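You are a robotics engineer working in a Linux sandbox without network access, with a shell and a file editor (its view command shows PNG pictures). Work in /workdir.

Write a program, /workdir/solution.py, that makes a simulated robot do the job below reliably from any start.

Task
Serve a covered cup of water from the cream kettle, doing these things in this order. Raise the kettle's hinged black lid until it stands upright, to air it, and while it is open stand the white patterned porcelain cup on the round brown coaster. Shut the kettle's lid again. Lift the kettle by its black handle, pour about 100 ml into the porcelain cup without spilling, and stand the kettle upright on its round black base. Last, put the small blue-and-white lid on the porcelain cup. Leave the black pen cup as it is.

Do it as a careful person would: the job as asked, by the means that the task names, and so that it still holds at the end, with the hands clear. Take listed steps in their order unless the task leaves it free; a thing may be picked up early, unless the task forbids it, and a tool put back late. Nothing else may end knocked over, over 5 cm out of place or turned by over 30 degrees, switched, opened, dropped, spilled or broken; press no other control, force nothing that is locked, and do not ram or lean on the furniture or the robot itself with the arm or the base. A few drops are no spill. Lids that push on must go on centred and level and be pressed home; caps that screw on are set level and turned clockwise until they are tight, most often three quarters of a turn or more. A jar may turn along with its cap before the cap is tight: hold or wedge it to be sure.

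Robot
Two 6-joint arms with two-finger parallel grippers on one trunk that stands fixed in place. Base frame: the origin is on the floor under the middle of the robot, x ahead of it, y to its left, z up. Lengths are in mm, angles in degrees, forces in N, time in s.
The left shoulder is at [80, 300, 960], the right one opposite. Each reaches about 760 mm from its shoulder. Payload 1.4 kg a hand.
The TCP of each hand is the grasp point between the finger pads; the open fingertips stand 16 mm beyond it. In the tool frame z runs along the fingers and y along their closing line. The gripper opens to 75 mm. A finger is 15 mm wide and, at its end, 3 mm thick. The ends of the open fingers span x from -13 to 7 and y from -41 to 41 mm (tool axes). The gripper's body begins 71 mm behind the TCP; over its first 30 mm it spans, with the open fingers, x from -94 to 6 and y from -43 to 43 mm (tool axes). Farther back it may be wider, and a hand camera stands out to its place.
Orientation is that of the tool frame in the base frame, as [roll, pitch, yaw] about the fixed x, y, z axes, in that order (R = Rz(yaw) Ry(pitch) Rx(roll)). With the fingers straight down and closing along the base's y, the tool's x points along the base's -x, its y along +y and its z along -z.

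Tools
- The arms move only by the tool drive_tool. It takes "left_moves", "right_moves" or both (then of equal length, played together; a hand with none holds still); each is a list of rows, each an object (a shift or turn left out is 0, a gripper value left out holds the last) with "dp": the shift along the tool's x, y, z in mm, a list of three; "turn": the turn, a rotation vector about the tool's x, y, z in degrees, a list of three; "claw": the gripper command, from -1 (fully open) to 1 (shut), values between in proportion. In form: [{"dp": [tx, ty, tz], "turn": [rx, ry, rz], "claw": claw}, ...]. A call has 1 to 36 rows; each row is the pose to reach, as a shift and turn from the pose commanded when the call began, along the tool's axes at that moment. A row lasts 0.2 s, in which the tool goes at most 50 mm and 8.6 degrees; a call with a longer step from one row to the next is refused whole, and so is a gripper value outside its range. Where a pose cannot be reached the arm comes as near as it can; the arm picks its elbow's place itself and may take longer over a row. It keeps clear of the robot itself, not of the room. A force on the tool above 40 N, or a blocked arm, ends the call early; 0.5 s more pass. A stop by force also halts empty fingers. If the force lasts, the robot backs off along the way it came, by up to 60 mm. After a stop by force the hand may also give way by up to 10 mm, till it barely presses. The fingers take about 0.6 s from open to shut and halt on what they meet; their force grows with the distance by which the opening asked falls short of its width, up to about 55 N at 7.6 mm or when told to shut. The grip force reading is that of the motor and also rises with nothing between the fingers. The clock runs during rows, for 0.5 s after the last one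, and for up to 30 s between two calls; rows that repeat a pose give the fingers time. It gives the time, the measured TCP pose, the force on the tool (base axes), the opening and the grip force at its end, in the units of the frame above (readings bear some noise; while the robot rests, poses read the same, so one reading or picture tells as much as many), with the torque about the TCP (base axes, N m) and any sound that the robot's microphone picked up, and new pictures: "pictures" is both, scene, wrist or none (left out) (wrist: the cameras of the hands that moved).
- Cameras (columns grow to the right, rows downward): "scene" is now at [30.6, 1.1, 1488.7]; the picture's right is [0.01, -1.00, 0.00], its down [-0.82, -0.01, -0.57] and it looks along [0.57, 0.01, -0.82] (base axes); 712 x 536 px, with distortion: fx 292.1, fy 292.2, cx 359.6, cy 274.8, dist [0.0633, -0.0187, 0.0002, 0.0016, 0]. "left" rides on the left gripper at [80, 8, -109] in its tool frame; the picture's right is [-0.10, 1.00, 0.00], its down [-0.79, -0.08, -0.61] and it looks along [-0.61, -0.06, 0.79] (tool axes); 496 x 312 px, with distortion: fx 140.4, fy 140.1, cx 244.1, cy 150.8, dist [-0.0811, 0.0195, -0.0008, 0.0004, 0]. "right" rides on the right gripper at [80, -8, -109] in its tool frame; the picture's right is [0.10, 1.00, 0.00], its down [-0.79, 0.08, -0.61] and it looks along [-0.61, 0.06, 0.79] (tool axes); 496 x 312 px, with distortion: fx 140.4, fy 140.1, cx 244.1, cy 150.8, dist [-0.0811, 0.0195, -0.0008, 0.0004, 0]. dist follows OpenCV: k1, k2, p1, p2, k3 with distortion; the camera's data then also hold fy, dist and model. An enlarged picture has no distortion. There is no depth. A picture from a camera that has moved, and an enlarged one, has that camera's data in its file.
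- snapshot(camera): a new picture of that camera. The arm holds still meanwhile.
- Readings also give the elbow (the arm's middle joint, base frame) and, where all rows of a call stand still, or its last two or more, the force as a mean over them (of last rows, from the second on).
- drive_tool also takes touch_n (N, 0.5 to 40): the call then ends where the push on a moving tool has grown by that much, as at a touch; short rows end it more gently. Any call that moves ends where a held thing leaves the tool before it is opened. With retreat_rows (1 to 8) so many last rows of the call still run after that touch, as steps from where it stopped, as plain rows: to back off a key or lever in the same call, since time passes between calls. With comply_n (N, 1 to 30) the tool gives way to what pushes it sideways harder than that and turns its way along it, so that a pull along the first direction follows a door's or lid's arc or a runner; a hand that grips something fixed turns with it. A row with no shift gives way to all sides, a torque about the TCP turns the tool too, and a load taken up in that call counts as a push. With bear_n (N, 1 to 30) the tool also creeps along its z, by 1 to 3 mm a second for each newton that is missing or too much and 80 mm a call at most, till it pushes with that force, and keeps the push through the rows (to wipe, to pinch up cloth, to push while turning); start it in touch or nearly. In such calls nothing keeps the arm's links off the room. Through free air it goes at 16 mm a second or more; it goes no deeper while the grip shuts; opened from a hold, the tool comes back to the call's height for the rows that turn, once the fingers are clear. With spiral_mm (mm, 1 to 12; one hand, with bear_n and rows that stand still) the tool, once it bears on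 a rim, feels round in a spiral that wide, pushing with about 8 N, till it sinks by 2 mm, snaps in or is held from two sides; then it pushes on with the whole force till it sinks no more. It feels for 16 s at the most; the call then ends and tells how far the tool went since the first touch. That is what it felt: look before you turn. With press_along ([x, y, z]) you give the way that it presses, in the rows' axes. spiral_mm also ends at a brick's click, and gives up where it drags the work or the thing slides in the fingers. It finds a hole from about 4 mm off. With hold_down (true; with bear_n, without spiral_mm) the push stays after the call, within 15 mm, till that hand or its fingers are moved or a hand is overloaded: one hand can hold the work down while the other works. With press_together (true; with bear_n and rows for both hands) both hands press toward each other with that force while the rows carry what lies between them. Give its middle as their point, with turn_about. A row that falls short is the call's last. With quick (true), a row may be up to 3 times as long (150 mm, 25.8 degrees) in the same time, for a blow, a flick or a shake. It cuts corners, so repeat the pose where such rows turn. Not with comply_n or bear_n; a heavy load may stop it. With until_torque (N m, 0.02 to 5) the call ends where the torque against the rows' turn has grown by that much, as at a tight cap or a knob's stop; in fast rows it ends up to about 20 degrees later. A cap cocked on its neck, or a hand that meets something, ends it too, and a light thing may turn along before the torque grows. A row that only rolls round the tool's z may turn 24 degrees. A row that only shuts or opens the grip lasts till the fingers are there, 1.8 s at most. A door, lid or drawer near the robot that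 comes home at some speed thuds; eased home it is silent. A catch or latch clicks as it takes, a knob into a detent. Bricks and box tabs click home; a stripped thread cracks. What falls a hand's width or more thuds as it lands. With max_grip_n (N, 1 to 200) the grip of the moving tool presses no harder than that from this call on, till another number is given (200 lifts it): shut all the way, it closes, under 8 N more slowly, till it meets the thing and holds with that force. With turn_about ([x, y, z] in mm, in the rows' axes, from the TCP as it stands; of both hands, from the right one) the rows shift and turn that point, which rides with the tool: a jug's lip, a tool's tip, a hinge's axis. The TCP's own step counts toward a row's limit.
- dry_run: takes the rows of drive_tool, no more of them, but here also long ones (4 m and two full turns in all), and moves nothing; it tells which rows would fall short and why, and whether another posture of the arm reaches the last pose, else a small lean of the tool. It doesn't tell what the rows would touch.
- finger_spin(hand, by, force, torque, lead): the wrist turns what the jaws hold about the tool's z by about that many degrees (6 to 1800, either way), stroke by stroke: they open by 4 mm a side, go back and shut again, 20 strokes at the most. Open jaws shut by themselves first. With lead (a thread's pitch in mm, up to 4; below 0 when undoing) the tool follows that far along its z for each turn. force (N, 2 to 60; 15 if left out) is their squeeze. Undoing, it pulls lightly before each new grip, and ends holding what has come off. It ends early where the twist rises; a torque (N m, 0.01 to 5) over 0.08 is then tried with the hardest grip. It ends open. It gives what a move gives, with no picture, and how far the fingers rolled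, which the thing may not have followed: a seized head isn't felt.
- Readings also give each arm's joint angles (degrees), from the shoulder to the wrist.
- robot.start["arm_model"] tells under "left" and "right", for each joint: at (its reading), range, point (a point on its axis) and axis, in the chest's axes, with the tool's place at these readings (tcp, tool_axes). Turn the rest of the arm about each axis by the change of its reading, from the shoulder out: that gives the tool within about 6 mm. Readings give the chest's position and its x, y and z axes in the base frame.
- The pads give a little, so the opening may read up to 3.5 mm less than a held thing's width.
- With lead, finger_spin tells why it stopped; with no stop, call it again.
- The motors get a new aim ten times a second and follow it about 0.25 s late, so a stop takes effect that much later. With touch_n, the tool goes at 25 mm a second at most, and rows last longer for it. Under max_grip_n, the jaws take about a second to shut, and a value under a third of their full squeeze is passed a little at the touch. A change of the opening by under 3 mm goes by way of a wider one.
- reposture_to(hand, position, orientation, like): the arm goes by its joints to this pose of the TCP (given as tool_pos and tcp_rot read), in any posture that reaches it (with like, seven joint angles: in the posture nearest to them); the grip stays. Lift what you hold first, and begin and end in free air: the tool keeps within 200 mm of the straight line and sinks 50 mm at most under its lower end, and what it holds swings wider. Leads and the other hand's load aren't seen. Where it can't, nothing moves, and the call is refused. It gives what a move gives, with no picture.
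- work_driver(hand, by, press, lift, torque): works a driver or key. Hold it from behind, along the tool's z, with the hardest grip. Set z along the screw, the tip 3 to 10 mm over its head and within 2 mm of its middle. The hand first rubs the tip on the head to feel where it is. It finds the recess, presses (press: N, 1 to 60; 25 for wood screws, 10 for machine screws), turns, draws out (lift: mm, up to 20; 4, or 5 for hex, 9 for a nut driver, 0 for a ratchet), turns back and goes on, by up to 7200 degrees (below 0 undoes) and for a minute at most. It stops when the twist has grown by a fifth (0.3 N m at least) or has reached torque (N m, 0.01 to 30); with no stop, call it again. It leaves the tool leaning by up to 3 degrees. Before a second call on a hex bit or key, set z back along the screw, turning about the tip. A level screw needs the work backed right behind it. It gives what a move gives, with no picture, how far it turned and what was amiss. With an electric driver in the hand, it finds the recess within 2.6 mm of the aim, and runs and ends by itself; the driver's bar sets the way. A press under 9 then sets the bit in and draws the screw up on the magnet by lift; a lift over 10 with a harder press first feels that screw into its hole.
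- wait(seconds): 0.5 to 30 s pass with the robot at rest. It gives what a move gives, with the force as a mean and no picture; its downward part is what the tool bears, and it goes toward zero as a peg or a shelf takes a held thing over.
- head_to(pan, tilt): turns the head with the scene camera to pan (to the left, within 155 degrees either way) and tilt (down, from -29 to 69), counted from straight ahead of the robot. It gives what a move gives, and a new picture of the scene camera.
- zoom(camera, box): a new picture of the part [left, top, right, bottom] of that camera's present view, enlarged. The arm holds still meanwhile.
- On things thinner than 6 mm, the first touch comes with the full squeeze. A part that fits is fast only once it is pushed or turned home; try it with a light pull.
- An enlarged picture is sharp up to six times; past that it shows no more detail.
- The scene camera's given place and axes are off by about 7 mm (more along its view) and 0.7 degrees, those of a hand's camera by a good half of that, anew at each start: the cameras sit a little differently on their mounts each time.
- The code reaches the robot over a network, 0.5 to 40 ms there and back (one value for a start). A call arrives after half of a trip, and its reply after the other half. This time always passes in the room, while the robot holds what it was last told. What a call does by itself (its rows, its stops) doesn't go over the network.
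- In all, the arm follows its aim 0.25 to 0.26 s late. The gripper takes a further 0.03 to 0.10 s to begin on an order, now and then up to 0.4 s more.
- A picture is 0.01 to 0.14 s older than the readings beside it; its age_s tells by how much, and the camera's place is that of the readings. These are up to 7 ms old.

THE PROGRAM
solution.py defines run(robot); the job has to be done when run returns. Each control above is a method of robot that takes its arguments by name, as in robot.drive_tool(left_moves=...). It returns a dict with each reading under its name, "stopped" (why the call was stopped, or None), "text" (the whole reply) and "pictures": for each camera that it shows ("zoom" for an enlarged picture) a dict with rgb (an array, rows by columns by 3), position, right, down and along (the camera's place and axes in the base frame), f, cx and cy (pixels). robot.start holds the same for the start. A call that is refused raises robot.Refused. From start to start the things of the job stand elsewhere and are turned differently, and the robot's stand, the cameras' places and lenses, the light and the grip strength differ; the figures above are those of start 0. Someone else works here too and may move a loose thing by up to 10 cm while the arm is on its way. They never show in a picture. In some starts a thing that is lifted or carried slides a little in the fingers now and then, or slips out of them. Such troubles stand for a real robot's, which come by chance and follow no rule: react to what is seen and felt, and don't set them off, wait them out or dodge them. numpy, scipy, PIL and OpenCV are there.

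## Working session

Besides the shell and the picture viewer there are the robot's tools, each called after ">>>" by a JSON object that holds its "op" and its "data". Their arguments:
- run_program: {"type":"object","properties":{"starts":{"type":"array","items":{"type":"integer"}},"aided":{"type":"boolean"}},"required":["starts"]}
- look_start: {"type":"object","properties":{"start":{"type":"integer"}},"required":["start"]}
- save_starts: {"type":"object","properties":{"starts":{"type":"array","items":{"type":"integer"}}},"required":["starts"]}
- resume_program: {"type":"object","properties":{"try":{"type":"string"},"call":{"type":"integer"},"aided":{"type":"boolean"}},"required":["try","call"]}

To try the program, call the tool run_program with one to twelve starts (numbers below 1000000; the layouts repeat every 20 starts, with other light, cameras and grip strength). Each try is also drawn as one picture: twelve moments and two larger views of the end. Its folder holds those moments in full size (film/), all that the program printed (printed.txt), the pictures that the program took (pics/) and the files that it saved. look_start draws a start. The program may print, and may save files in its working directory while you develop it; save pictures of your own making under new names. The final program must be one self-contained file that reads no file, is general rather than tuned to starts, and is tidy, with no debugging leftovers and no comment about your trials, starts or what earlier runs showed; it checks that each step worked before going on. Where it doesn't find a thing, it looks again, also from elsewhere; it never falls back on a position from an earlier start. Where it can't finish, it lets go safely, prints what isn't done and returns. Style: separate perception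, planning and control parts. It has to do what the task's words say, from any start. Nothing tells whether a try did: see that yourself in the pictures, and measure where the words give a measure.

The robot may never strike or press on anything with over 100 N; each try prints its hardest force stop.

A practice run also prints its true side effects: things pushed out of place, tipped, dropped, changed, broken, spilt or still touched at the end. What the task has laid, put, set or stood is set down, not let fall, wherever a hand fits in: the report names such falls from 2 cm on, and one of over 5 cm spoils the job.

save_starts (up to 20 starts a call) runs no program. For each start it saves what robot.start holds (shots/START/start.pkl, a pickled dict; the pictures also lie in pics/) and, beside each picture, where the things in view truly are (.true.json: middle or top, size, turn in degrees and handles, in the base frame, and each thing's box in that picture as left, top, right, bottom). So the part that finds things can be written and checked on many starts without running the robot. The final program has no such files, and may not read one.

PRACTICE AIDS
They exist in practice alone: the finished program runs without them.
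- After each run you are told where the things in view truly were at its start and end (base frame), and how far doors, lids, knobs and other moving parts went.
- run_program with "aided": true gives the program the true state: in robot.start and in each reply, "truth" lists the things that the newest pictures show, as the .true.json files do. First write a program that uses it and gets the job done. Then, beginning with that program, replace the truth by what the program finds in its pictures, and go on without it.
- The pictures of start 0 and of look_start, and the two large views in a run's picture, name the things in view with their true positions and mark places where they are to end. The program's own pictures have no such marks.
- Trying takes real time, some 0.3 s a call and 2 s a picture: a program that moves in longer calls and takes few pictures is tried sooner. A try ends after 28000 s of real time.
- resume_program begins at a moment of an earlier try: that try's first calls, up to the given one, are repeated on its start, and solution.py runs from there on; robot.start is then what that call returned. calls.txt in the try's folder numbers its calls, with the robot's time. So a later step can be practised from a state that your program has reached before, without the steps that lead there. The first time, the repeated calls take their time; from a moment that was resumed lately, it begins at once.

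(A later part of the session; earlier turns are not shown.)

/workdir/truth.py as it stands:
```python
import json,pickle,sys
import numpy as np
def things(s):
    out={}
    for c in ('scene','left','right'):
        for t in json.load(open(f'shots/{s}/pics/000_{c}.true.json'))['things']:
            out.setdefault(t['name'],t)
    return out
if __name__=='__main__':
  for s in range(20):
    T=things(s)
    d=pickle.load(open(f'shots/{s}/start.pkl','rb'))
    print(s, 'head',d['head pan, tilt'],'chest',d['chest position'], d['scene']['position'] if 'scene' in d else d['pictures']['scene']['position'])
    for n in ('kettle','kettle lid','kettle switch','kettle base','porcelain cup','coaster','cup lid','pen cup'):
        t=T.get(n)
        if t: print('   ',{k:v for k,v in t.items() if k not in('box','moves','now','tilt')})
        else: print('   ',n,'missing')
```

View /workdir/pics/m0.png

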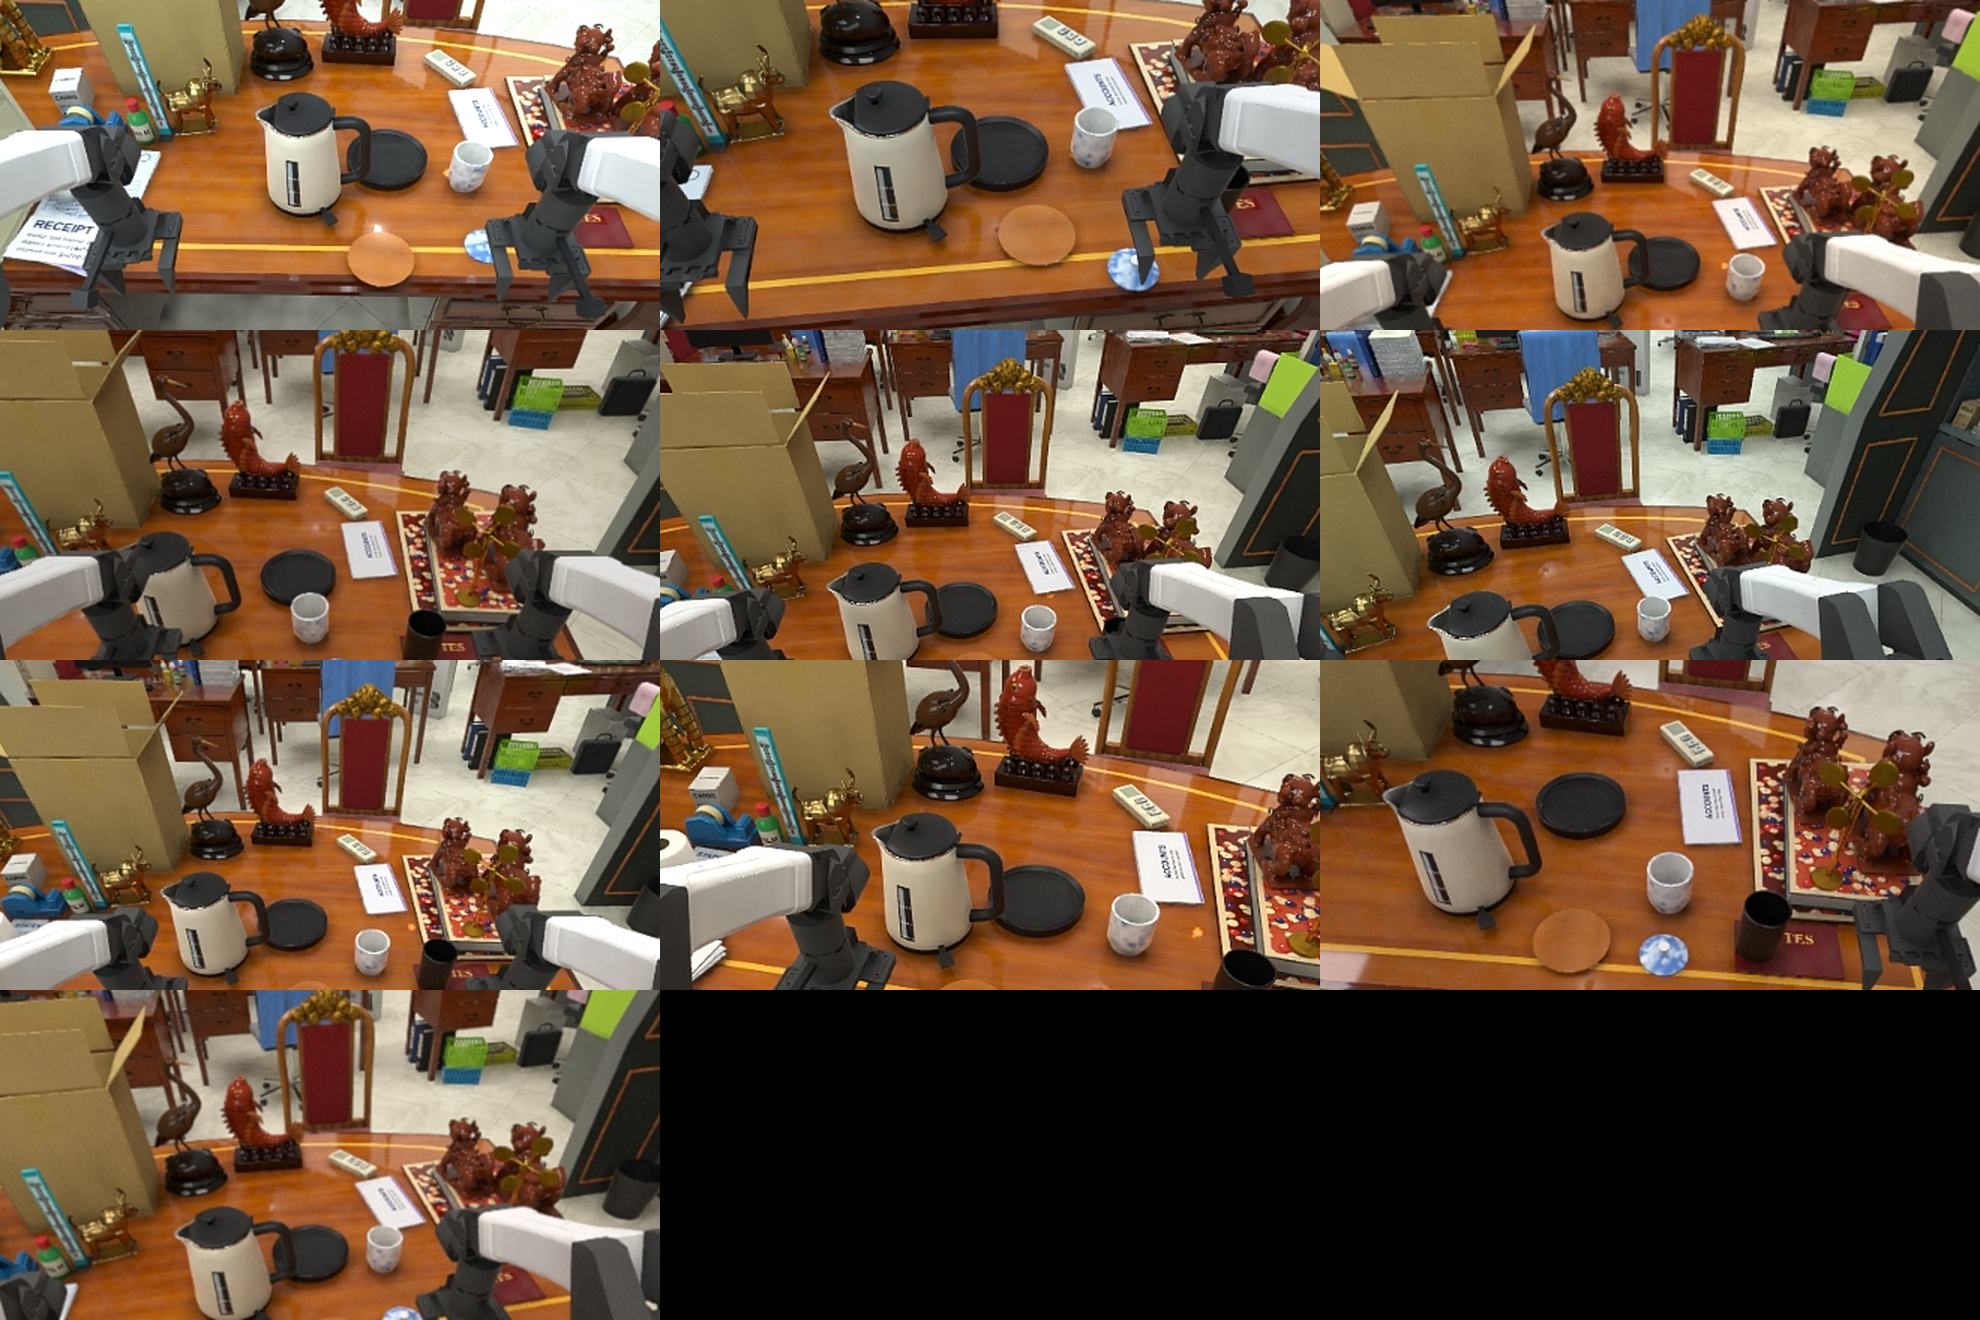

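View /workdir/pics/m1.png

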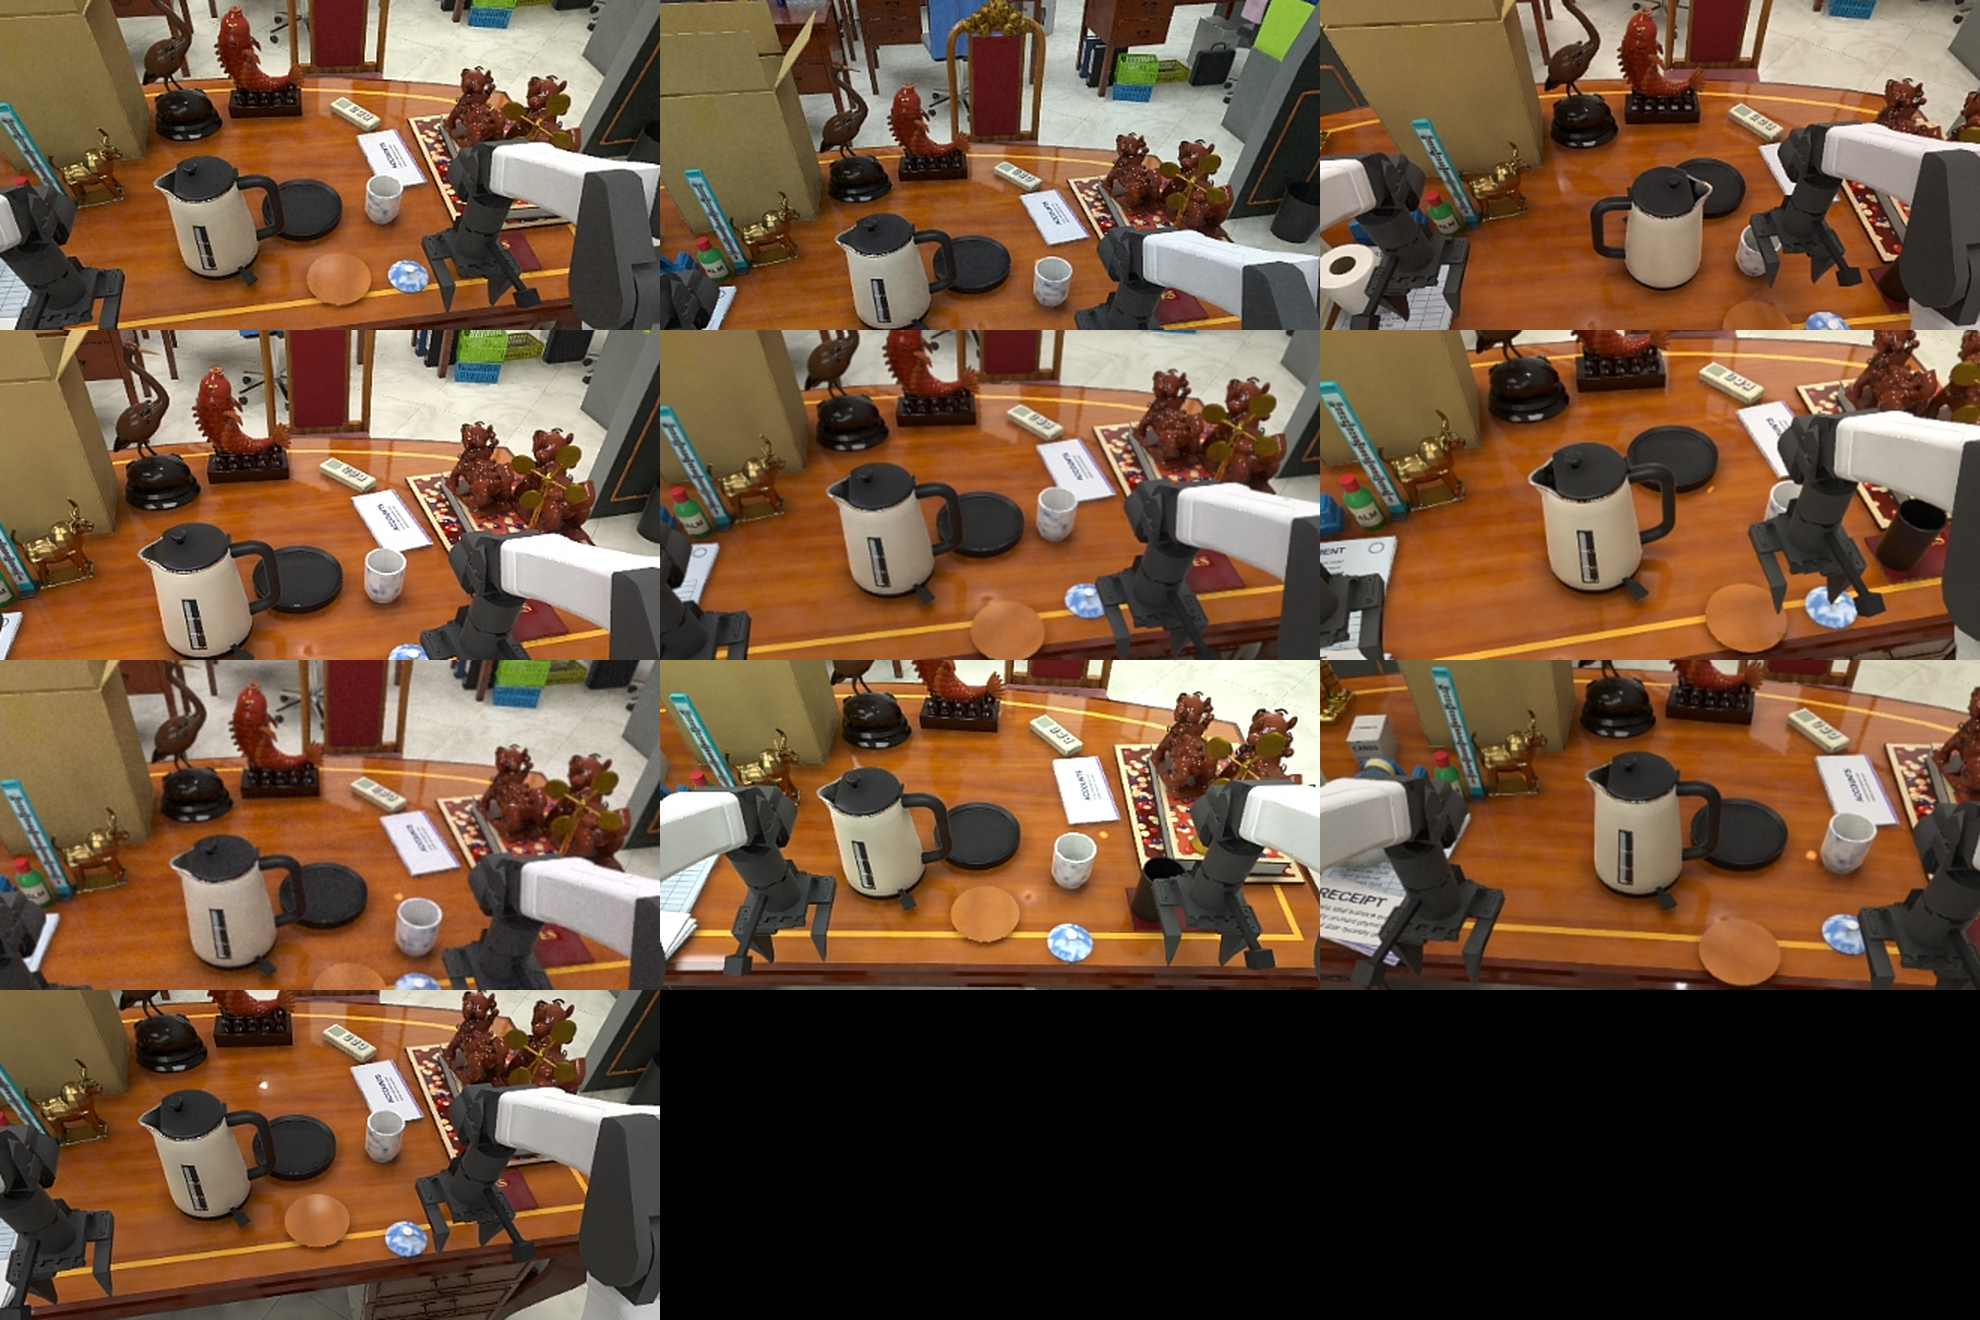

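```bash
cd /workdir; python3 -c "
from truth import *
for s in range(20):
    T=things(s)
    g=lambda n,k='centre':(T[n].get(k) if n in T else None)
    f=lambda v:'-' if v is None else '(%d,%d)'%(v[0],v[1])
    print(s,'K',f(g('kettle')),g('kettle','yaw'),'H',f(g('kettle','handles')[0]),'piv',f(g('kettle lid','pivot')),'B',f(g('kettle base','top')),'cup',f(g('porcelain cup')),'coa',f(g('coaster')),'lid',f(g('cup lid')),'pen',f(g('pen cup')), g('kettle','foot_top_z'),g('porcelain cup','size'))
T=things(12)
for k,v in T.items(): print(v)
"
```

```text
0 K (710,39) -90.0 H (710,-55) piv (710,8) B (800,-110) cup (737,-275) coa (529,-86) lid (564,-292) pen (615,-435) [780.0, 976.0] [76.0, 74.0, 85.0]
1 K (660,39) -90.0 H (660,-55) piv (660,8) B (750,-110) cup (731,-277) coa (556,-150) lid (473,-291) pen (565,-435) [780.0, 976.0] [76.0, 74.0, 85.0]
2 K (710,39) -90.0 H (710,-55) piv (710,8) B (800,-110) cup (697,-282) coa (531,-144) lid (526,-287) pen (615,-435) [780.0, 976.0] [76.0, 74.0, 85.0]
3 K (660,289) -90.0 H (660,195) piv (660,258) B (790,74) cup (626,38) coa (480,161) lid (516,-15) pen (565,-185) [780.0, 976.0] [76.0, 74.0, 85.0]
4 K (660,139) -90.0 H (660,45) piv (660,108) B (750,-10) cup (634,-179) coa (550,-30) lid (500,-150) pen (565,-335) [780.0, 976.0] [76.0, 74.0, 85.0]
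5 K (660,89) -90.0 H (660,-5) piv (660,58) B (750,-60) cup (698,-235) coa (550,-80) lid (518,-214) pen (565,-385) [780.0, 976.0] [76.0, 74.0, 85.0]
6 K (710,239) -90.0 H (710,145) piv (710,208) B (800,90) cup (664,-100) coa (551,41) lid (527,-96) pen (615,-235) [780.0, 976.0] [76.0, 74.0, 85.0]
7 K (710,239) -90.0 H (710,145) piv (710,208) B (800,90) cup (729,-81) coa (529,158) lid (553,-68) pen (615,-235) [780.0, 976.0] [76.0, 74.0, 85.0]
8 K (610,339) -90.0 H (610,245) piv (610,308) B (826,207) cup (600,15) coa (500,170) lid (486,16) pen (515,-135) [780.0, 976.0] [76.0, 74.0, 85.0]
9 K (710,39) -90.0 H (710,-55) piv (710,8) B (800,-110) cup (737,-267) coa (541,-110) lid (564,-258) pen (615,-435) [780.0, 976.0] [76.0, 74.0, 85.0]
10 K (660,89) -90.0 H (660,-5) piv (660,58) B (750,-60) cup (716,-235) coa (549,-111) lid (536,-250) pen (565,-385) [780.0, 976.0] [76.0, 74.0, 85.0]
11 K (710,39) -90.0 H (710,-55) piv (710,8) B (800,-110) cup (676,-264) coa (539,-68) lid (550,-194) pen (615,-435) [780.0, 976.0] [76.0, 74.0, 85.0]
12 K (535,-61) 91.0 H (533,33) piv (535,-31) B - cup (503,-275) coa (351,-244) lid (340,-372) pen (415,-535) [780.0, 976.0] [76.0, 74.0, 85.0]
13 K (710,39) -90.0 H (710,-55) piv (710,8) B (800,-110) cup (734,-268) coa (537,-108) lid (557,-269) pen (615,-435) [780.0, 976.0] [76.0, 74.0, 85.0]
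14 K (710,39) -90.0 H (710,-55) piv (710,8) B (800,-110) cup (765,-258) coa (528,-121) lid (575,-276) pen (615,-435) [780.0, 976.0] [76.0, 74.0, 85.0]
15 K (610,-61) -90.0 H (610,-155) piv (610,-92) B (828,-212) cup (611,-368) coa (443,-247) lid (438,-387) pen (515,-535) [780.0, 976.0] [76.0, 74.0, 85.0]
16 K (710,39) -90.0 H (710,-55) piv (710,8) B (800,-110) cup (650,-262) coa (554,-123) lid (541,-240) pen (615,-435) [780.0, 976.0] [76.0, 74.0, 85.0]
17 K (660,189) -90.0 H (660,95) piv (660,158) B (750,40) cup (643,-145) coa (550,20) lid (489,-133) pen (565,-285) [780.0, 976.0] [76.0, 74.0, 85.0]
18 K (710,39) -90.0 H (710,-55) piv (710,8) B (800,-110) cup (747,-291) coa (531,-105) lid (581,-281) pen (615,-435) [780.0, 976.0] [76.0, 74.0, 85.0]
19 K (660,89) -90.0 H (660,-5) piv (660,58) B (750,-60) cup (714,-247) coa (550,-80) lid (482,-242) pen (565,-385) [780.0, 976.0] [76.0, 74.0, 85.0]
{'name': 'kettle lid', 'centre': [535.0, -89.0, 979.0], 'handles': [[536.0, -105.0, 1002.0]], 'moves': 'turns', 'axis': [-1.0, -0.02, 0.0], 'pivot': [535.0, -31.0, 979.0], 'now': -0.0, 'shut_open': [0.0, 82.0], 'box': [344, 211, 390, 245]}
{'name': 'porcelain cup', 'centre': [503.0, -275.0, 823.0], 'size': [76.0, 74.0, 85.0], 'yaw': -73.0, 'tilt': 0, 'foot_top_z': [780.0, 865.0], 'box': [417, 250, 448, 284]}
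{'name': 'coaster', 'centre': [351.0, -244.0, 784.0], 'size': [128.0, 125.0, 8.0], 'yaw': 88.0, 'tilt': 0, 'foot_top_z': [780.0, 788.0], 'box': [408, 300, 456, 343]}
{'name': 'kettle', 'centre': [535.0, -61.0, 878.0], 'size': [219.0, 156.0, 196.0], 'yaw': 91.0, 'tilt': 0, 'foot_top_z': [780.0, 976.0], 'handles': [[533.0, 33.0, 893.0]], 'box': [320, 216, 402, 294]}
{'name': 'cup lid', 'centre': [340.0, -372.0, 796.0], 'size': [80.0, 80.0, 32.0], 'yaw': 104.0, 'tilt': 0, 'foot_top_z': [780.0, 812.0], 'box': [463, 308, 495, 335]}
{'name': 'receipt pad', 'centre': [348.0, 413.0, 798.0], 'size': [210.0, 100.0, 4.0], 'yaw': -98.0, 'tilt': 0, 'foot_top_z': [796.0, 800.0], 'box': [127, 327, 228, 370]}
{'name': 'envelope', 'centre': [350.0, 411.0, 794.0], 'size': [220.0, 110.0, 4.0], 'yaw': -105.0, 'tilt': 0, 'foot_top_z': [792.0, 796.0], 'box': [126, 321, 232, 377]}
{'name': 'paper stack', 'centre': [484.0, 415.0, 784.0], 'size': [200.0, 280.0, 8.0], 'yaw': -93.0, 'tilt': 0, 'foot_top_z': [780.0, 788.0], 'box': [145, 264, 229, 330]}
{'name': 'tissue roll', 'centre': [505.0, 462.0, 839.0], 'size': [96.0, 91.0, 102.0], 'yaw': -90.0, 'tilt': 0, 'foot_top_z': [788.0, 890.0], 'box': [134, 263, 185, 310]}
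{'name': 'pen cup', 'centre': [415.0, -535.0, 836.0], 'size': [72.0, 70.0, 100.0], 'yaw': -90.0, 'tilt': 0, 'foot_top_z': [786.0, 886.0], 'box': [512, 268, 533, 302]}
{'name': 'balm bottle', 'centre': [665.0, 350.0, 832.0], 'size': [44.0, 43.0, 105.0], 'yaw': -90.0, 'tilt': 0, 'foot_top_z': [780.0, 885.0], 'box': [210, 227, 235, 258]}
{'name': 'desk thermometer', 'centre': [685.0, 309.0, 908.0], 'size': [30.0, 50.0, 256.0], 'yaw': -89.0, 'tilt': 0, 'foot_top_z': [780.0, 1036.0], 'box': [200, 179, 247, 254]}
{'name': 'notebook', 'centre': [415.0, -585.0, 783.0], 'size': [170.0, 100.0, 6.0], 'yaw': -90.0, 'tilt': 0, 'foot_top_z': [780.0, 786.0], 'box': [505, 277, 533, 309]}
{'name': 'tape dispenser', 'centre': [670.0, 465.0, 816.0], 'size': [130.0, 55.0, 72.0], 'yaw': -85.0, 'tilt': 0, 'foot_top_z': [780.0, 852.0], 'box': [158, 237, 213, 264]}
{'name': 'bull figurine', 'centre': [717.0, 234.0, 862.0], 'size': [143.0, 73.0, 167.0], 'yaw': -80.0, 'tilt': 0, 'foot_top_z': [779.0, 946.0], 'box': [232, 193, 281, 248]}
```

```bash
cd /workdir; cat > solution.py <<'E'
import numpy as np, pickle
from scipy.spatial.transform import Rotation as Rot
def proj(p, X):
    d=np.array(X,float)-p['position']
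    x,y,z=d@p['right'],d@p['down'],d@p['along']
    x/=z;y/=z
    k=p.get('dist',np.zeros(5)); r=x*x+y*y; g=1+k[0]*r+k[1]*r*r
    return p['cx']+p['f']*x*g,p['cy']+p['f']*y*g
def run(robot):
    print(robot.start.keys())
    T={t['name']:t for t in robot.start['truth']} if isinstance(robot.start['truth'],list) else robot.start['truth']
    print(T)
    # fold arms back and up
    rows=[{'dp':[15*i,-15*i,-10*i]} for i in range(1,11)]
    rowsl=[{'dp':[15*i,15*i,-10*i]} for i in range(1,11)]
    r=robot.drive_tool(left_moves=rowsl,right_moves=rows)
    print(r['text'])
    r=robot.head_to(pan=-8,tilt=48)
    print(r['text'])
    p=r['pictures']['scene']
    for X,h in (([710,39,890],60),([711,67,979],36),([737,-275,823],36),([529,-86,784],40),([564,-292,796],36),([800,-110,797],40)):
        u,v=proj(p,X)
        z=robot.zoom(camera='scene',box=[int(u-h*1.33),int(v-h),int(u+h*1.33),int(v+h)])
        q=z['pictures']['zoom']
        print({k:(v.shape if k=='rgb' else v) for k,v in q.items()})
    print(z['text'])
E
```

```text
(no output)
```

>>> {"op": "run_program", "data": {"starts": [0], "aided": true}}

```text
start 0: the program ran to its end; ended at 4 s after 8 calls; force stops 0; side effects: none; picture: runs/002_start0/film.png
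truly, at the start (base frame, mm): kettle lid middle [711.0, 67.0, 979.0], turned to -0.0 degrees (shut 0.0, open 82.0); porcelain cup middle [737.0, -275.0, 823.0], turned -134.0 degrees; coaster middle [529.0, -86.0, 784.0], turned 170.0 degrees; kettle middle [710.0, 39.0, 878.0], turned -90.0 degrees; kettle base top [800.0, -110.0, 797.0], turned 90.0 degrees; cup lid middle [564.0, -292.0, 796.0], turned 179.0 degrees; pen cup middle [615.0, -435.0, 836.0], turned -90.0 degrees; receipt pad middle [548.0, 513.0, 798.0], turned -98.0 degrees; envelope middle [550.0, 511.0, 794.0], turned -105.0 degrees; envelope middle [551.0, 509.0, 790.0], turned -110.0 degrees; notebook middle [615.0, -485.0, 783.0], turned -90.0 degrees; kettle switch middle [613.0, 15.0, 802.0], turned to -0.0 degrees (shut 0.0, open 14.0); paper stack middle [684.0, 515.0, 784.0], turned -93.0 degrees; tissue roll middle [705.0, 562.0, 839.0], turned -90.0 degrees; brass windmill middle [735.0, -550.0, 921.0], turned -125.0 degrees; windmill rotor middle [722.0, -541.0, 1011.0], turned to 0.0 degrees (shut 0.0, open 360.0)
truly, at the end (base frame, mm): kettle lid middle [711.0, 67.0, 979.0], turned to -0.0 degrees (shut 0.0, open 82.0); porcelain cup middle [737.0, -275.0, 823.0], turned -134.0 degrees; coaster middle [529.0, -86.0, 784.0], turned 170.0 degrees; kettle middle [710.0, 39.0, 878.0], turned -90.0 degrees; kettle base top [800.0, -110.0, 797.0], turned 90.0 degrees; cup lid middle [564.0, -292.0, 796.0], turned 179.0 degrees; receipt pad middle [548.0, 513.0, 798.0], turned -98.0 degrees; envelope middle [550.0, 511.0, 794.0], turned -105.0 degrees; envelope middle [551.0, 509.0, 790.0], turned -110.0 degrees; pen cup middle [615.0, -435.0, 836.0], turned -90.0 degrees; notebook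 middle [615.0, -485.0, 783.0], turned -90.0 degrees; ribbon box middle [527.0, 790.0, 889.0], turned -91.0 degrees
truly, parts that move: kettle lid turns from 0 (shut) to 82 (open) degrees: -0 at the start, -0 to -0 on the way, -0 at the end; kettle switch turns from 0 (shut) to 14 (open) degrees: -0 at the start, -0 to -0 on the way, -0 at the end; windmill rotor turns from 0 (shut) to 360 (open) degrees: 0 at the start, 0 to 0 on the way, 0 at the end
 [80.0, -160.0]
right joints allow a turn about the tool's z of: [160.0, -80.0]
chest position: [0.1, 0.1, 960.0]
chest axes: [[1.0, 0.0, 0.0], [0.0, 1.0, 0.0], [0.0, 0.0, 1.0]]
head pan, tilt: [0.8, 55.2]
t: 3.6
left_tool_pos: [245.2, 451.0, 979.3]
left_tcp_rot: [-179.4, -0.9, -179.8]
left_contact_force: [1.1, -0.3, -2.3]
left_torque: [0.07, -0.01, 0.03]
left_width: 75.0
left_finger_force: 0.1
left_joint angles: [-33.4, 1.5, 0.0, 103.4, 76.2, 90.0, -33.2]
left_elbow: [81.9, 314.9, 1224.2]
right_tool_pos: [246.8, -448.2, 980.4]
right_tcp_rot: [179.7, -0.9, -179.6]
right_contact_force: [0.2, 1.0, -1.9]
right_torque: [-0.11, 0.01, -0.03]
right_width: 75.0
right_finger_force: 0.0
right_joint angles: [-32.5, 1.3, 0.0, 103.4, 76.3, 90.3, -33.0]
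right_elbow: [82.1, -314.0, 1224.0]
chest position: [0.1, 0.1, 960.0]
chest axes: [[1.0, 0.0, 0.0], [0.0, 1.0, 0.0], [0.0, 0.0, 1.0]]
head pan, tilt: [-7.8, 48.1]
{'position': array([  37.4,  -11.5, 1498.7]), 'right': array([-0.1366, -0.9906,  0.    ]), 'down': array([-0.7373,  0.1017, -0.6678]), 'along': array([ 0.6616, -0.0912, -0.7443]), 'f': 1318.6, 'cx': 565.9, 'cy': 393.7, 'age_s': 0.046, 'rgb': (539, 712, 3)}
{'position': array([  37.4,  -11.5, 1498.7]), 'right': array([-0.1366, -0.9906,  0.    ]), 'down': array([-0.7373,  0.1017, -0.6679]), 'along': array([ 0.6616, -0.0912, -0.7443]), 'f': 2181.9, 'cx': 806.0, 'cy': 646.8, 'age_s': 0.032, 'rgb': (539, 712, 3)}
{'position': array([  37.4,  -11.5, 1498.7]), 'right': array([-0.1366, -0.9906,  0.    ]), 'down': array([-0.7373,  0.1017, -0.6679]), 'along': array([ 0.6616, -0.0912, -0.7443]), 'f': 2183.7, 'cx': -3.1, 'cy': 476.4, 'age_s': 0.042, 'rgb': (539, 712, 3)}
{'position': array([  37.4,  -11.5, 1498.7]), 'right': array([-0.1366, -0.9906,  0.    ]), 'down': array([-0.7373,  0.1017, -0.6679]), 'along': array([ 0.6616, -0.0912, -0.7443]), 'f': 1947.2, 'cx': 343.6, 'cy': 29.0, 'age_s': 0.029, 'rgb': (539, 712, 3)}
{'position': array([  37.4,  -11.5, 1498.7]), 'right': array([-0.1366, -0.9906,  0.    ]), 'down': array([-0.7373,  0.1017, -0.6679]), 'along': array([ 0.6616, -0.0912, -0.7443]), 'f': 2192.5, 'cx': -141.3, 'cy': 148.2, 'age_s': 0.039, 'rgb': (539, 712, 3)}
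{'position': array([  37.4,  -11.5, 1498.7]), 'right': array([-0.1366, -0.9906,  0.    ]), 'down': array([-0.7373,  0.1017, -0.6679]), 'along': array([ 0.6616, -0.0912, -0.7443]), 'f': 1966.0, 'cx': 373.4, 'cy': 469.0, 'age_s': 0.026, 'rgb': (539, 712, 3)}
6.73 times; it has an f, cx and cy of its own
```

```bash
cd /workdir; ls -R runs/002_start0 | head -50; cat runs/002_start0/calls.txt; head -c 1500 runs/002_start0/printed.txt; python3 -c "
from PIL import Image
import glob
fs=sorted(glob.glob('runs/002_start0/pics/*zoom*.png'))
W=Image.new('RGB',(3*712,2*539))
for i,f in enumerate(fs): W.paste(Image.open(f),((i%3)*712,(i//3)*539))
W.save('pics/m.png')"
```

```text
runs/002_start0:
calls.txt
film
film.png
pics
printed.txt
solution.py

runs/002_start0/film:
00_0s.png
01_0s.png
02_0s.png
03_4s.png
04_4s.png
05_4s.png
06_4s.png
07_4s.png
08_4s.png
09_4s.png
10_4s.png
11_4s.png

runs/002_start0/pics:
000_left.json
000_left.png
000_right.json
000_right.png
000_scene.json
000_scene.png
002_scene.json
002_scene.png
003_zoom.json
003_zoom.png
004_zoom.json
004_zoom.png
005_zoom.json
005_zoom.png
006_zoom.json
006_zoom.png
007_zoom.json
007_zoom.png
008_zoom.json
008_zoom.png
1 2.5 s drive_tool
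2 3.6 s head_to
3 3.7 s zoom
4 3.7 s zoom
5 3.7 s zoom
6 3.7 s zoom
7 3.7 s zoom
8 3.7 s zoom
dict_keys(['stopped', 'text', 't', 'left_tool_pos', 'left_tcp_rot', 'left_contact_force', 'left_torque', 'left_width', 'left_finger_force', 'left_joint angles', 'left_elbow', 'right_tool_pos', 'right_tcp_rot', 'right_contact_force', 'right_torque', 'right_width', 'right_finger_force', 'right_joint angles', 'right_elbow', 'chest position', 'chest axes', 'head pan, tilt', 'truth', 'pictures', 'arm_model'])
{'kettle lid': {'name': 'kettle lid', 'centre': [711.0, 67.0, 979.0], 'handles': [[710.0, 83.0, 1002.0]], 'moves': 'turns', 'axis': [1.0, 0.0, 0.0], 'pivot': [710.0, 8.0, 979.0], 'now': -0.0, 'shut_open': [0.0, 82.0]}, 'porcelain cup': {'name': 'porcelain cup', 'centre': [737.0, -275.0, 823.0], 'size': [76.0, 74.0, 85.0], 'yaw': -134.0, 'tilt': 0, 'foot_top_z': [780.0, 865.0]}, 'coaster': {'name': 'coaster', 'centre': [529.0, -86.0, 784.0], 'size': [128.0, 125.0, 8.0], 'yaw': 170.0, 'tilt': 0, 'foot_top_z': [780.0, 788.0]}, 'kettle': {'name': 'kettle', 'centre': [710.0, 39.0, 878.0], 'size': [219.0, 156.0, 196.0], 'yaw': -90.0, 'tilt': 0, 'foot_top_z': [780.0, 976.0], 'handles': [[710.0, -55.0, 893.0]]}, 'kettle base': {'name': 'kettle base', 'top': [800.0, -110.0, 797.0], 'size': [20.0, 20.0], 'yaw': 90.0}, 'cup lid': {'name': 'cup lid', 'centre': [564.0, -292.0, 796.0], 'size': [80.0, 80.0, 32.0], 'yaw': 179.0, 'tilt': 0, 'foot_top_z': [780.0, 812.0]}, 'pen cup': {'name': 'pen cup', 'centre': [615.0, -435.0, 836.0], 'size': [72.0, 70.0, 100.0], 'yaw': -90.0, 'tilt': 0, 'foo
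```

View /workdir/pics/m.png

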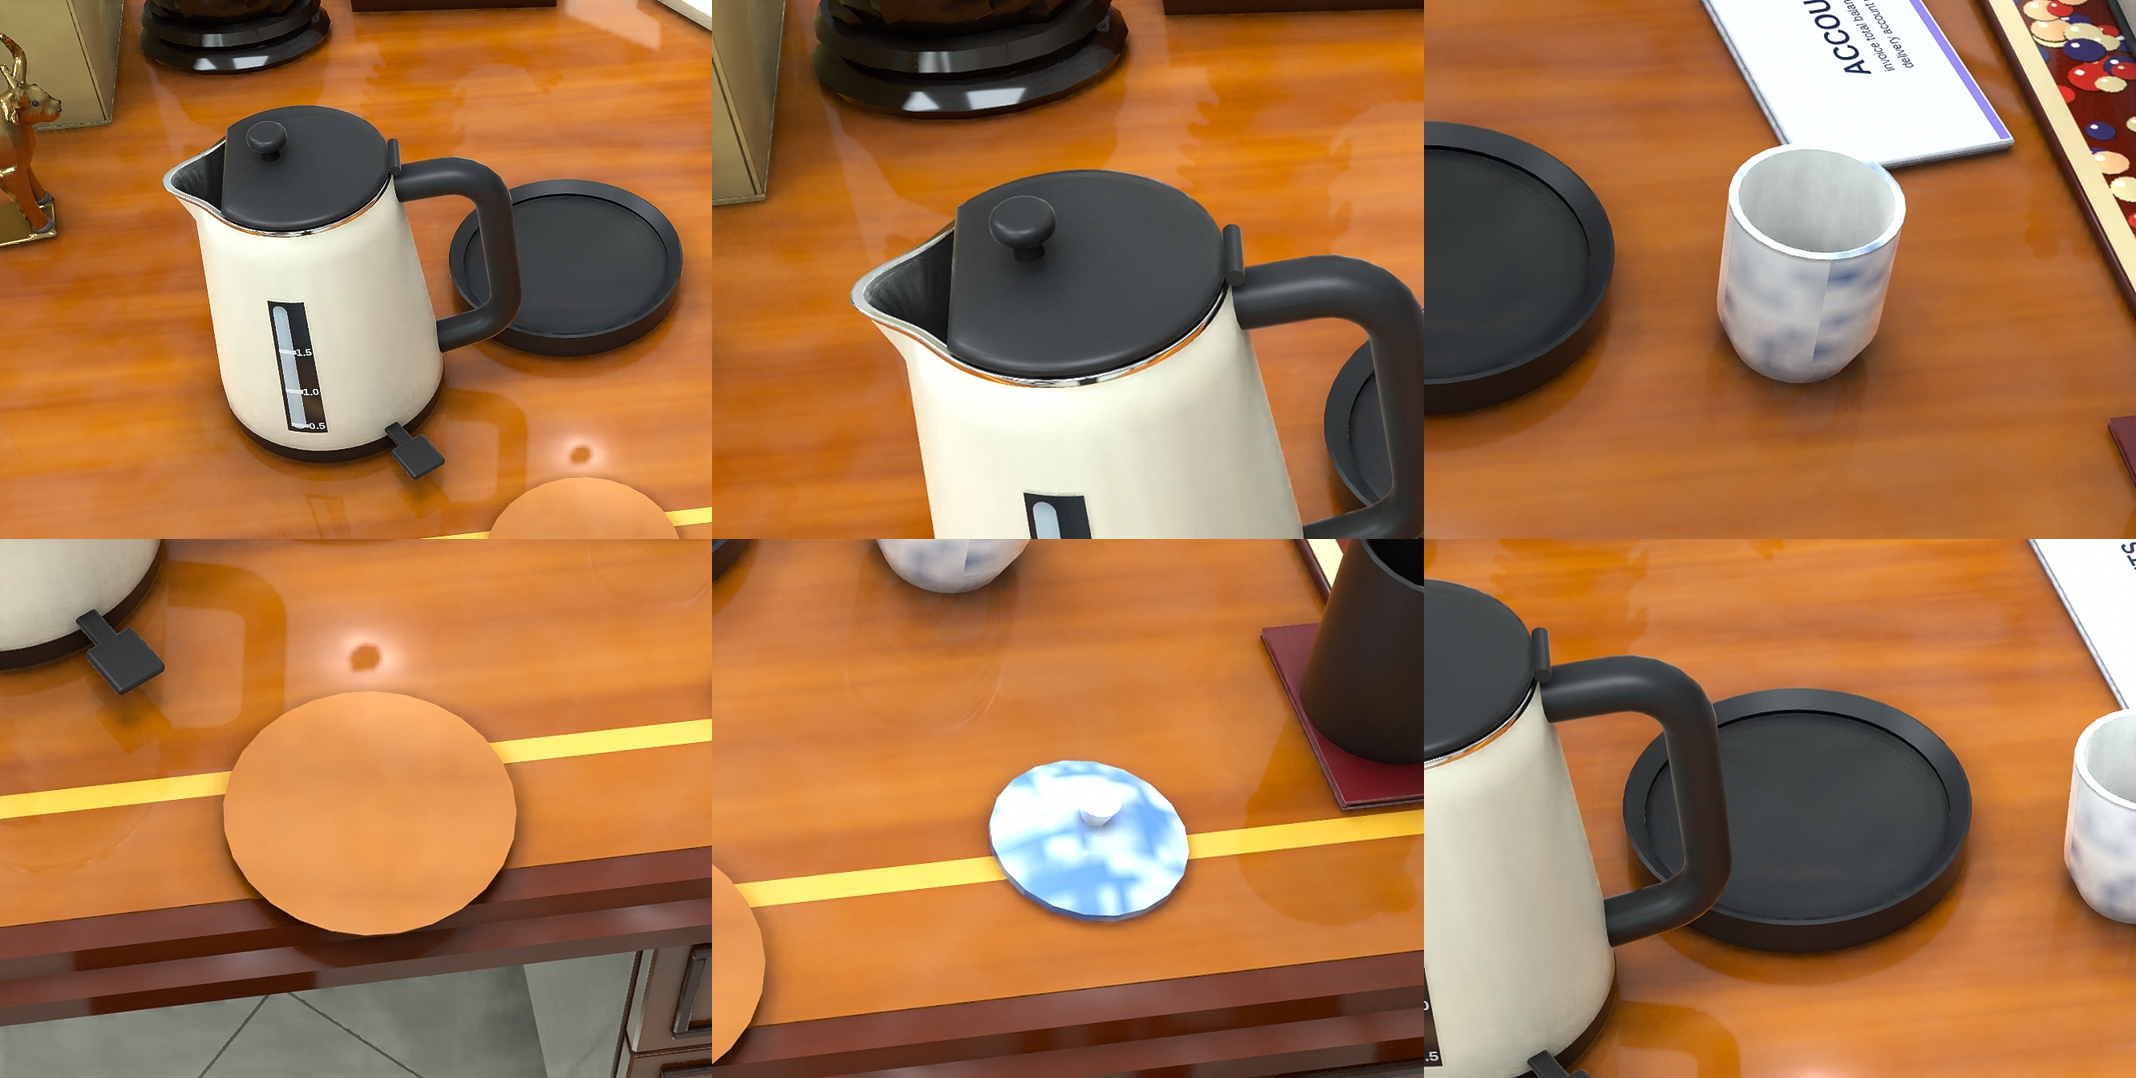

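View /workdir/runs/002_start0/film.png

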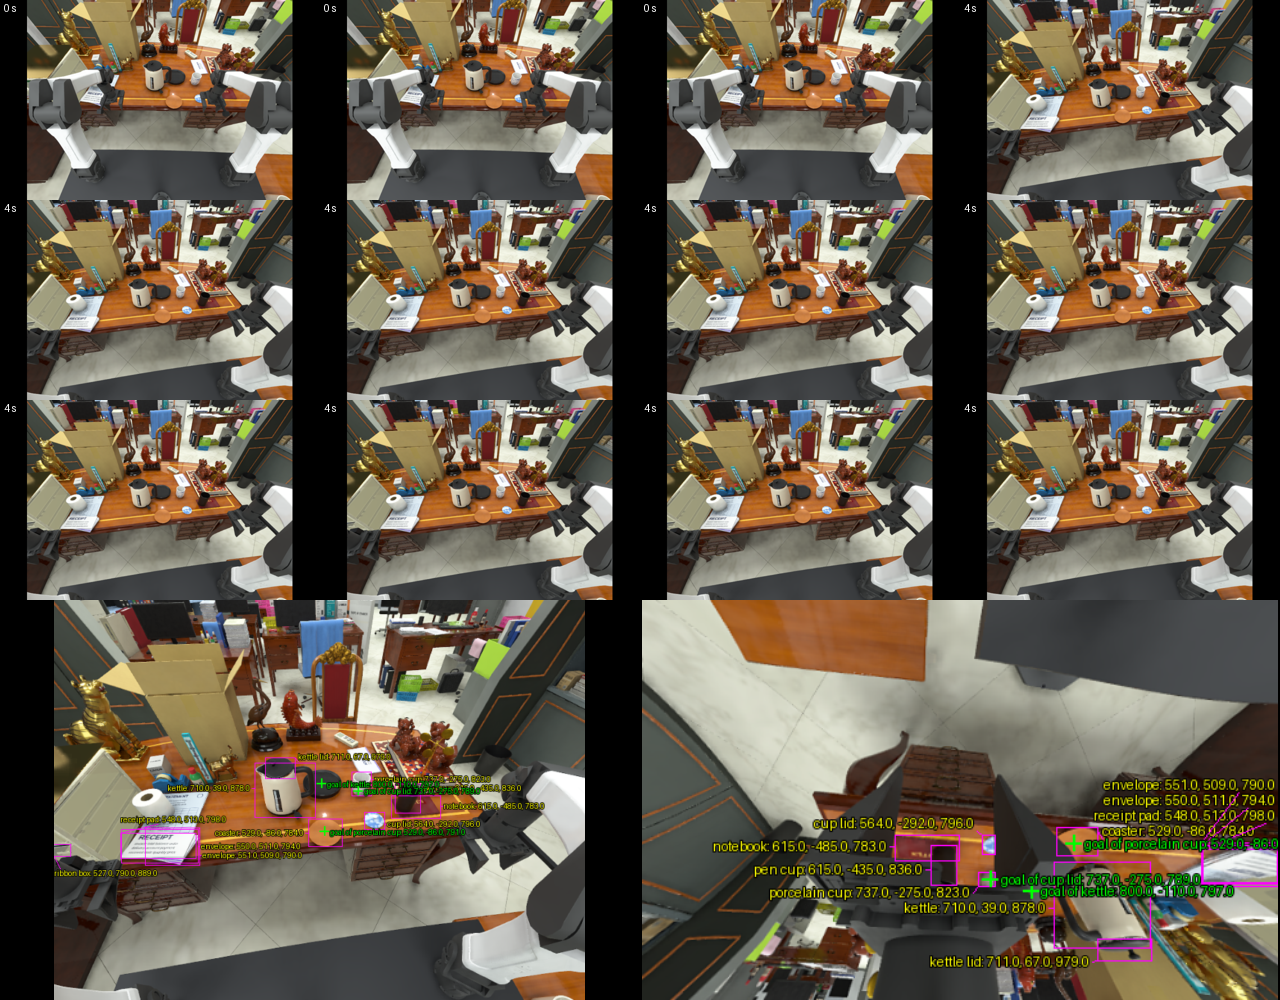

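```bash
mkdir -p /workdir/dev; cd /workdir; cat > dev/kin.py <<'E'
import numpy as np
from scipy.spatial.transform import Rotation as Rot

def rot(axis, deg):
    axis = np.asarray(axis, float)
    return Rot.from_rotvec(axis / np.linalg.norm(axis) * np.radians(deg)).as_matrix()

def tool_axes(heading, pitch, roll=0.0):
    """heading: azimuth of fingers; pitch below the horizontal; roll about z"""
    level = np.array([[0, 0, 1.], [0, 1., 0], [-1., 0, 0]])
    return rot([0,0,1], heading) @ rot([0,1,0], pitch) @ level @ rot([0,0,1], roll)

def fk(model, q):
    R = np.eye(3); t = np.zeros(3)
    for p, a, at, v in zip(model['point'], model['axis'], model['at'], q):
        if not np.any(a): continue
        Rj = rot(a, v-at); p = np.array(p)
        t = t + R @ (p - Rj @ p); R = R @ Rj
    return R @ model['tcp'] + t + [0,0,960], R @ np.array(model['tool_axes']).T

def ik(side, p, R):
    s = 1 if side == 'left' else -1
    W = p - 44*R[:,0] - 166.3*R[:,2]
    d = W - [60, 300*s, 960]
    az = np.arctan2(d[1], d[0]); r = np.hypot(d[0], d[1]) - 20
    er = np.array([np.cos(az), np.sin(az), 0]); el = np.array([-np.sin(az), np.cos(az), 0])
    z = R[:,2]
    link = np.arctan2(z@er, z[2]) % (2*np.pi)
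    q6 = np.degrees(np.arcsin(z@el))
    a, b = r - 74*np.sin(link), d[2] - 74*np.cos(link)
    D = np.hypot(a, b); L1, L2 = 264., 252.2
    c = (D*D - L1*L1 - L2*L2)/(2*L1*L2)
    e = np.arccos(np.clip(c,-1,1))
    q2 = np.arctan2(a, b) - np.arctan2(L2*np.sin(e), L1+L2*np.cos(e))
    q4 = np.degrees(e) + 13.8
    q5 = np.degrees(link - q2) - q4
    x0 = np.cos(link)*er - np.sin(link)*np.array([0,0,1.])
    q7 = np.degrees(np.arctan2(R[:,0]@np.cross(z,x0), R[:,0]@x0))
    return np.array([-s*np.degrees(az), np.degrees(q2), q4, q5, 90+s*q6, -s*q7]), L1+L2-D
if __name__=='__main__':
    import pickle
    d=pickle.load(open('shots/0/start.pkl','rb'))
    for side in ('left','right'):
        m=d['arm_model'][side]
        for q in ([10,30,0,80,20,70,30],[-30,50,0,100,-40,120,-70]):
            p,R=fk(m,q); print(side,q,np.round(ik(side,p,R)[0],2))
E
python3 dev/kin.py
cat > solution.py <<'E'
import numpy as np, pickle
from scipy.spatial.transform import Rotation as Rot
E
sed -n '4,/^if __name__/p' dev/kin.py | head -n -1 >> solution.py
cat >> solution.py <<'E'
def proj(p, X):
    d=np.array(X,float)-p['position']
    x,y,z=d@p['right'],d@p['down'],d@p['along']
    x/=z;y/=z
    k=p.get('dist',np.zeros(5)); r=x*x+y*y; g=1+k[0]*r+k[1]*r*r
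    return p['cx']+p['f']*x*g,p['cy']+p['f']*y*g
def pose(r,s): return np.array(r[s+'_tool_pos']), Rot.from_euler('xyz',r[s+'_tcp_rot'],degrees=True).as_matrix()
def run(robot):
    cmd={s:pose(robot.start,s) for s in ('left','right')}
    log=[]
    def go(s,p,R,claw=None):
        p0,R0=cmd[s]; dp=R0.T@(np.array(p,float)-p0); rv=Rot.from_matrix(R0.T@R).as_rotvec(degrees=True)
        n=int(max(np.linalg.norm(dp)/35,np.linalg.norm(rv)/7,1))+1
        rows=[{'dp':list(dp*i/n),'turn':list(rv*i/n)} for i in range(1,n+1)]
        rows+=[dict(rows[-1])]
        if claw is not None:
            for w in rows: w['claw']=claw
        r=robot.drive_tool(**{s+'_moves':rows}); cmd[s]=(np.array(p,float),R)
        pm,Rm=pose(r,s)
        print(s,r['stopped'],'err',np.round(pm-p,1),np.round(Rot.from_matrix(Rm@R.T).as_rotvec(degrees=True),1),r[s+'_joint angles'],r[s+'_contact_force'],r[s+'_width'])
        return r
    def zoom(cam,pic,X,h):
        u,v=proj(pic,X); 
        return robot.zoom(camera=cam,box=[int(u-h*1.33),int(v-h),int(u+h*1.33),int(v+h)])
    go('left',[300,400,1000],tool_axes(0,60))
    r=go('right',[400,-60,1150],tool_axes(60,0,0))
    r=robot.head_to(pan=-10,tilt=45); pic=r['pictures']['scene']
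    zoom('scene',pic,[370,-110,1150],90)
    r=go('right',[400,-60,1150],tool_axes(80,0,-50))
    zoom('scene',pic,[370,-110,1150],90)
    r=go('right',[400,-60,1150],tool_axes(80,0,-50),claw=1)
    zoom('scene',pic,[390,-90,1150],50)
    robot.snapshot(camera='right')
    robot.zoom(camera='right',box=[170,110,320,240])
    r=go('right',[400,-60,1150],tool_axes(80,0,40),claw=-1)
    zoom('scene',pic,[390,-110,1150],90)
    robot.snapshot(camera='right')
    robot.zoom(camera='right',box=[170,110,320,240])
    print(r['text'])
E
```

```text
left [10, 30, 0, 80, 20, 70, 30] [10.01 30.   80.03 19.96 70.   30.  ]
left [-30, 50, 0, 100, -40, 120, -70] [-29.99  50.   100.03 -40.04 120.   -70.  ]
right [10, 30, 0, 80, 20, 70, 30] [10.   30.   80.03 19.97 69.99 30.  ]
right [-30, 50, 0, 100, -40, 120, -70] [-30.    50.01 100.05 -40.05 120.   -70.  ]
```

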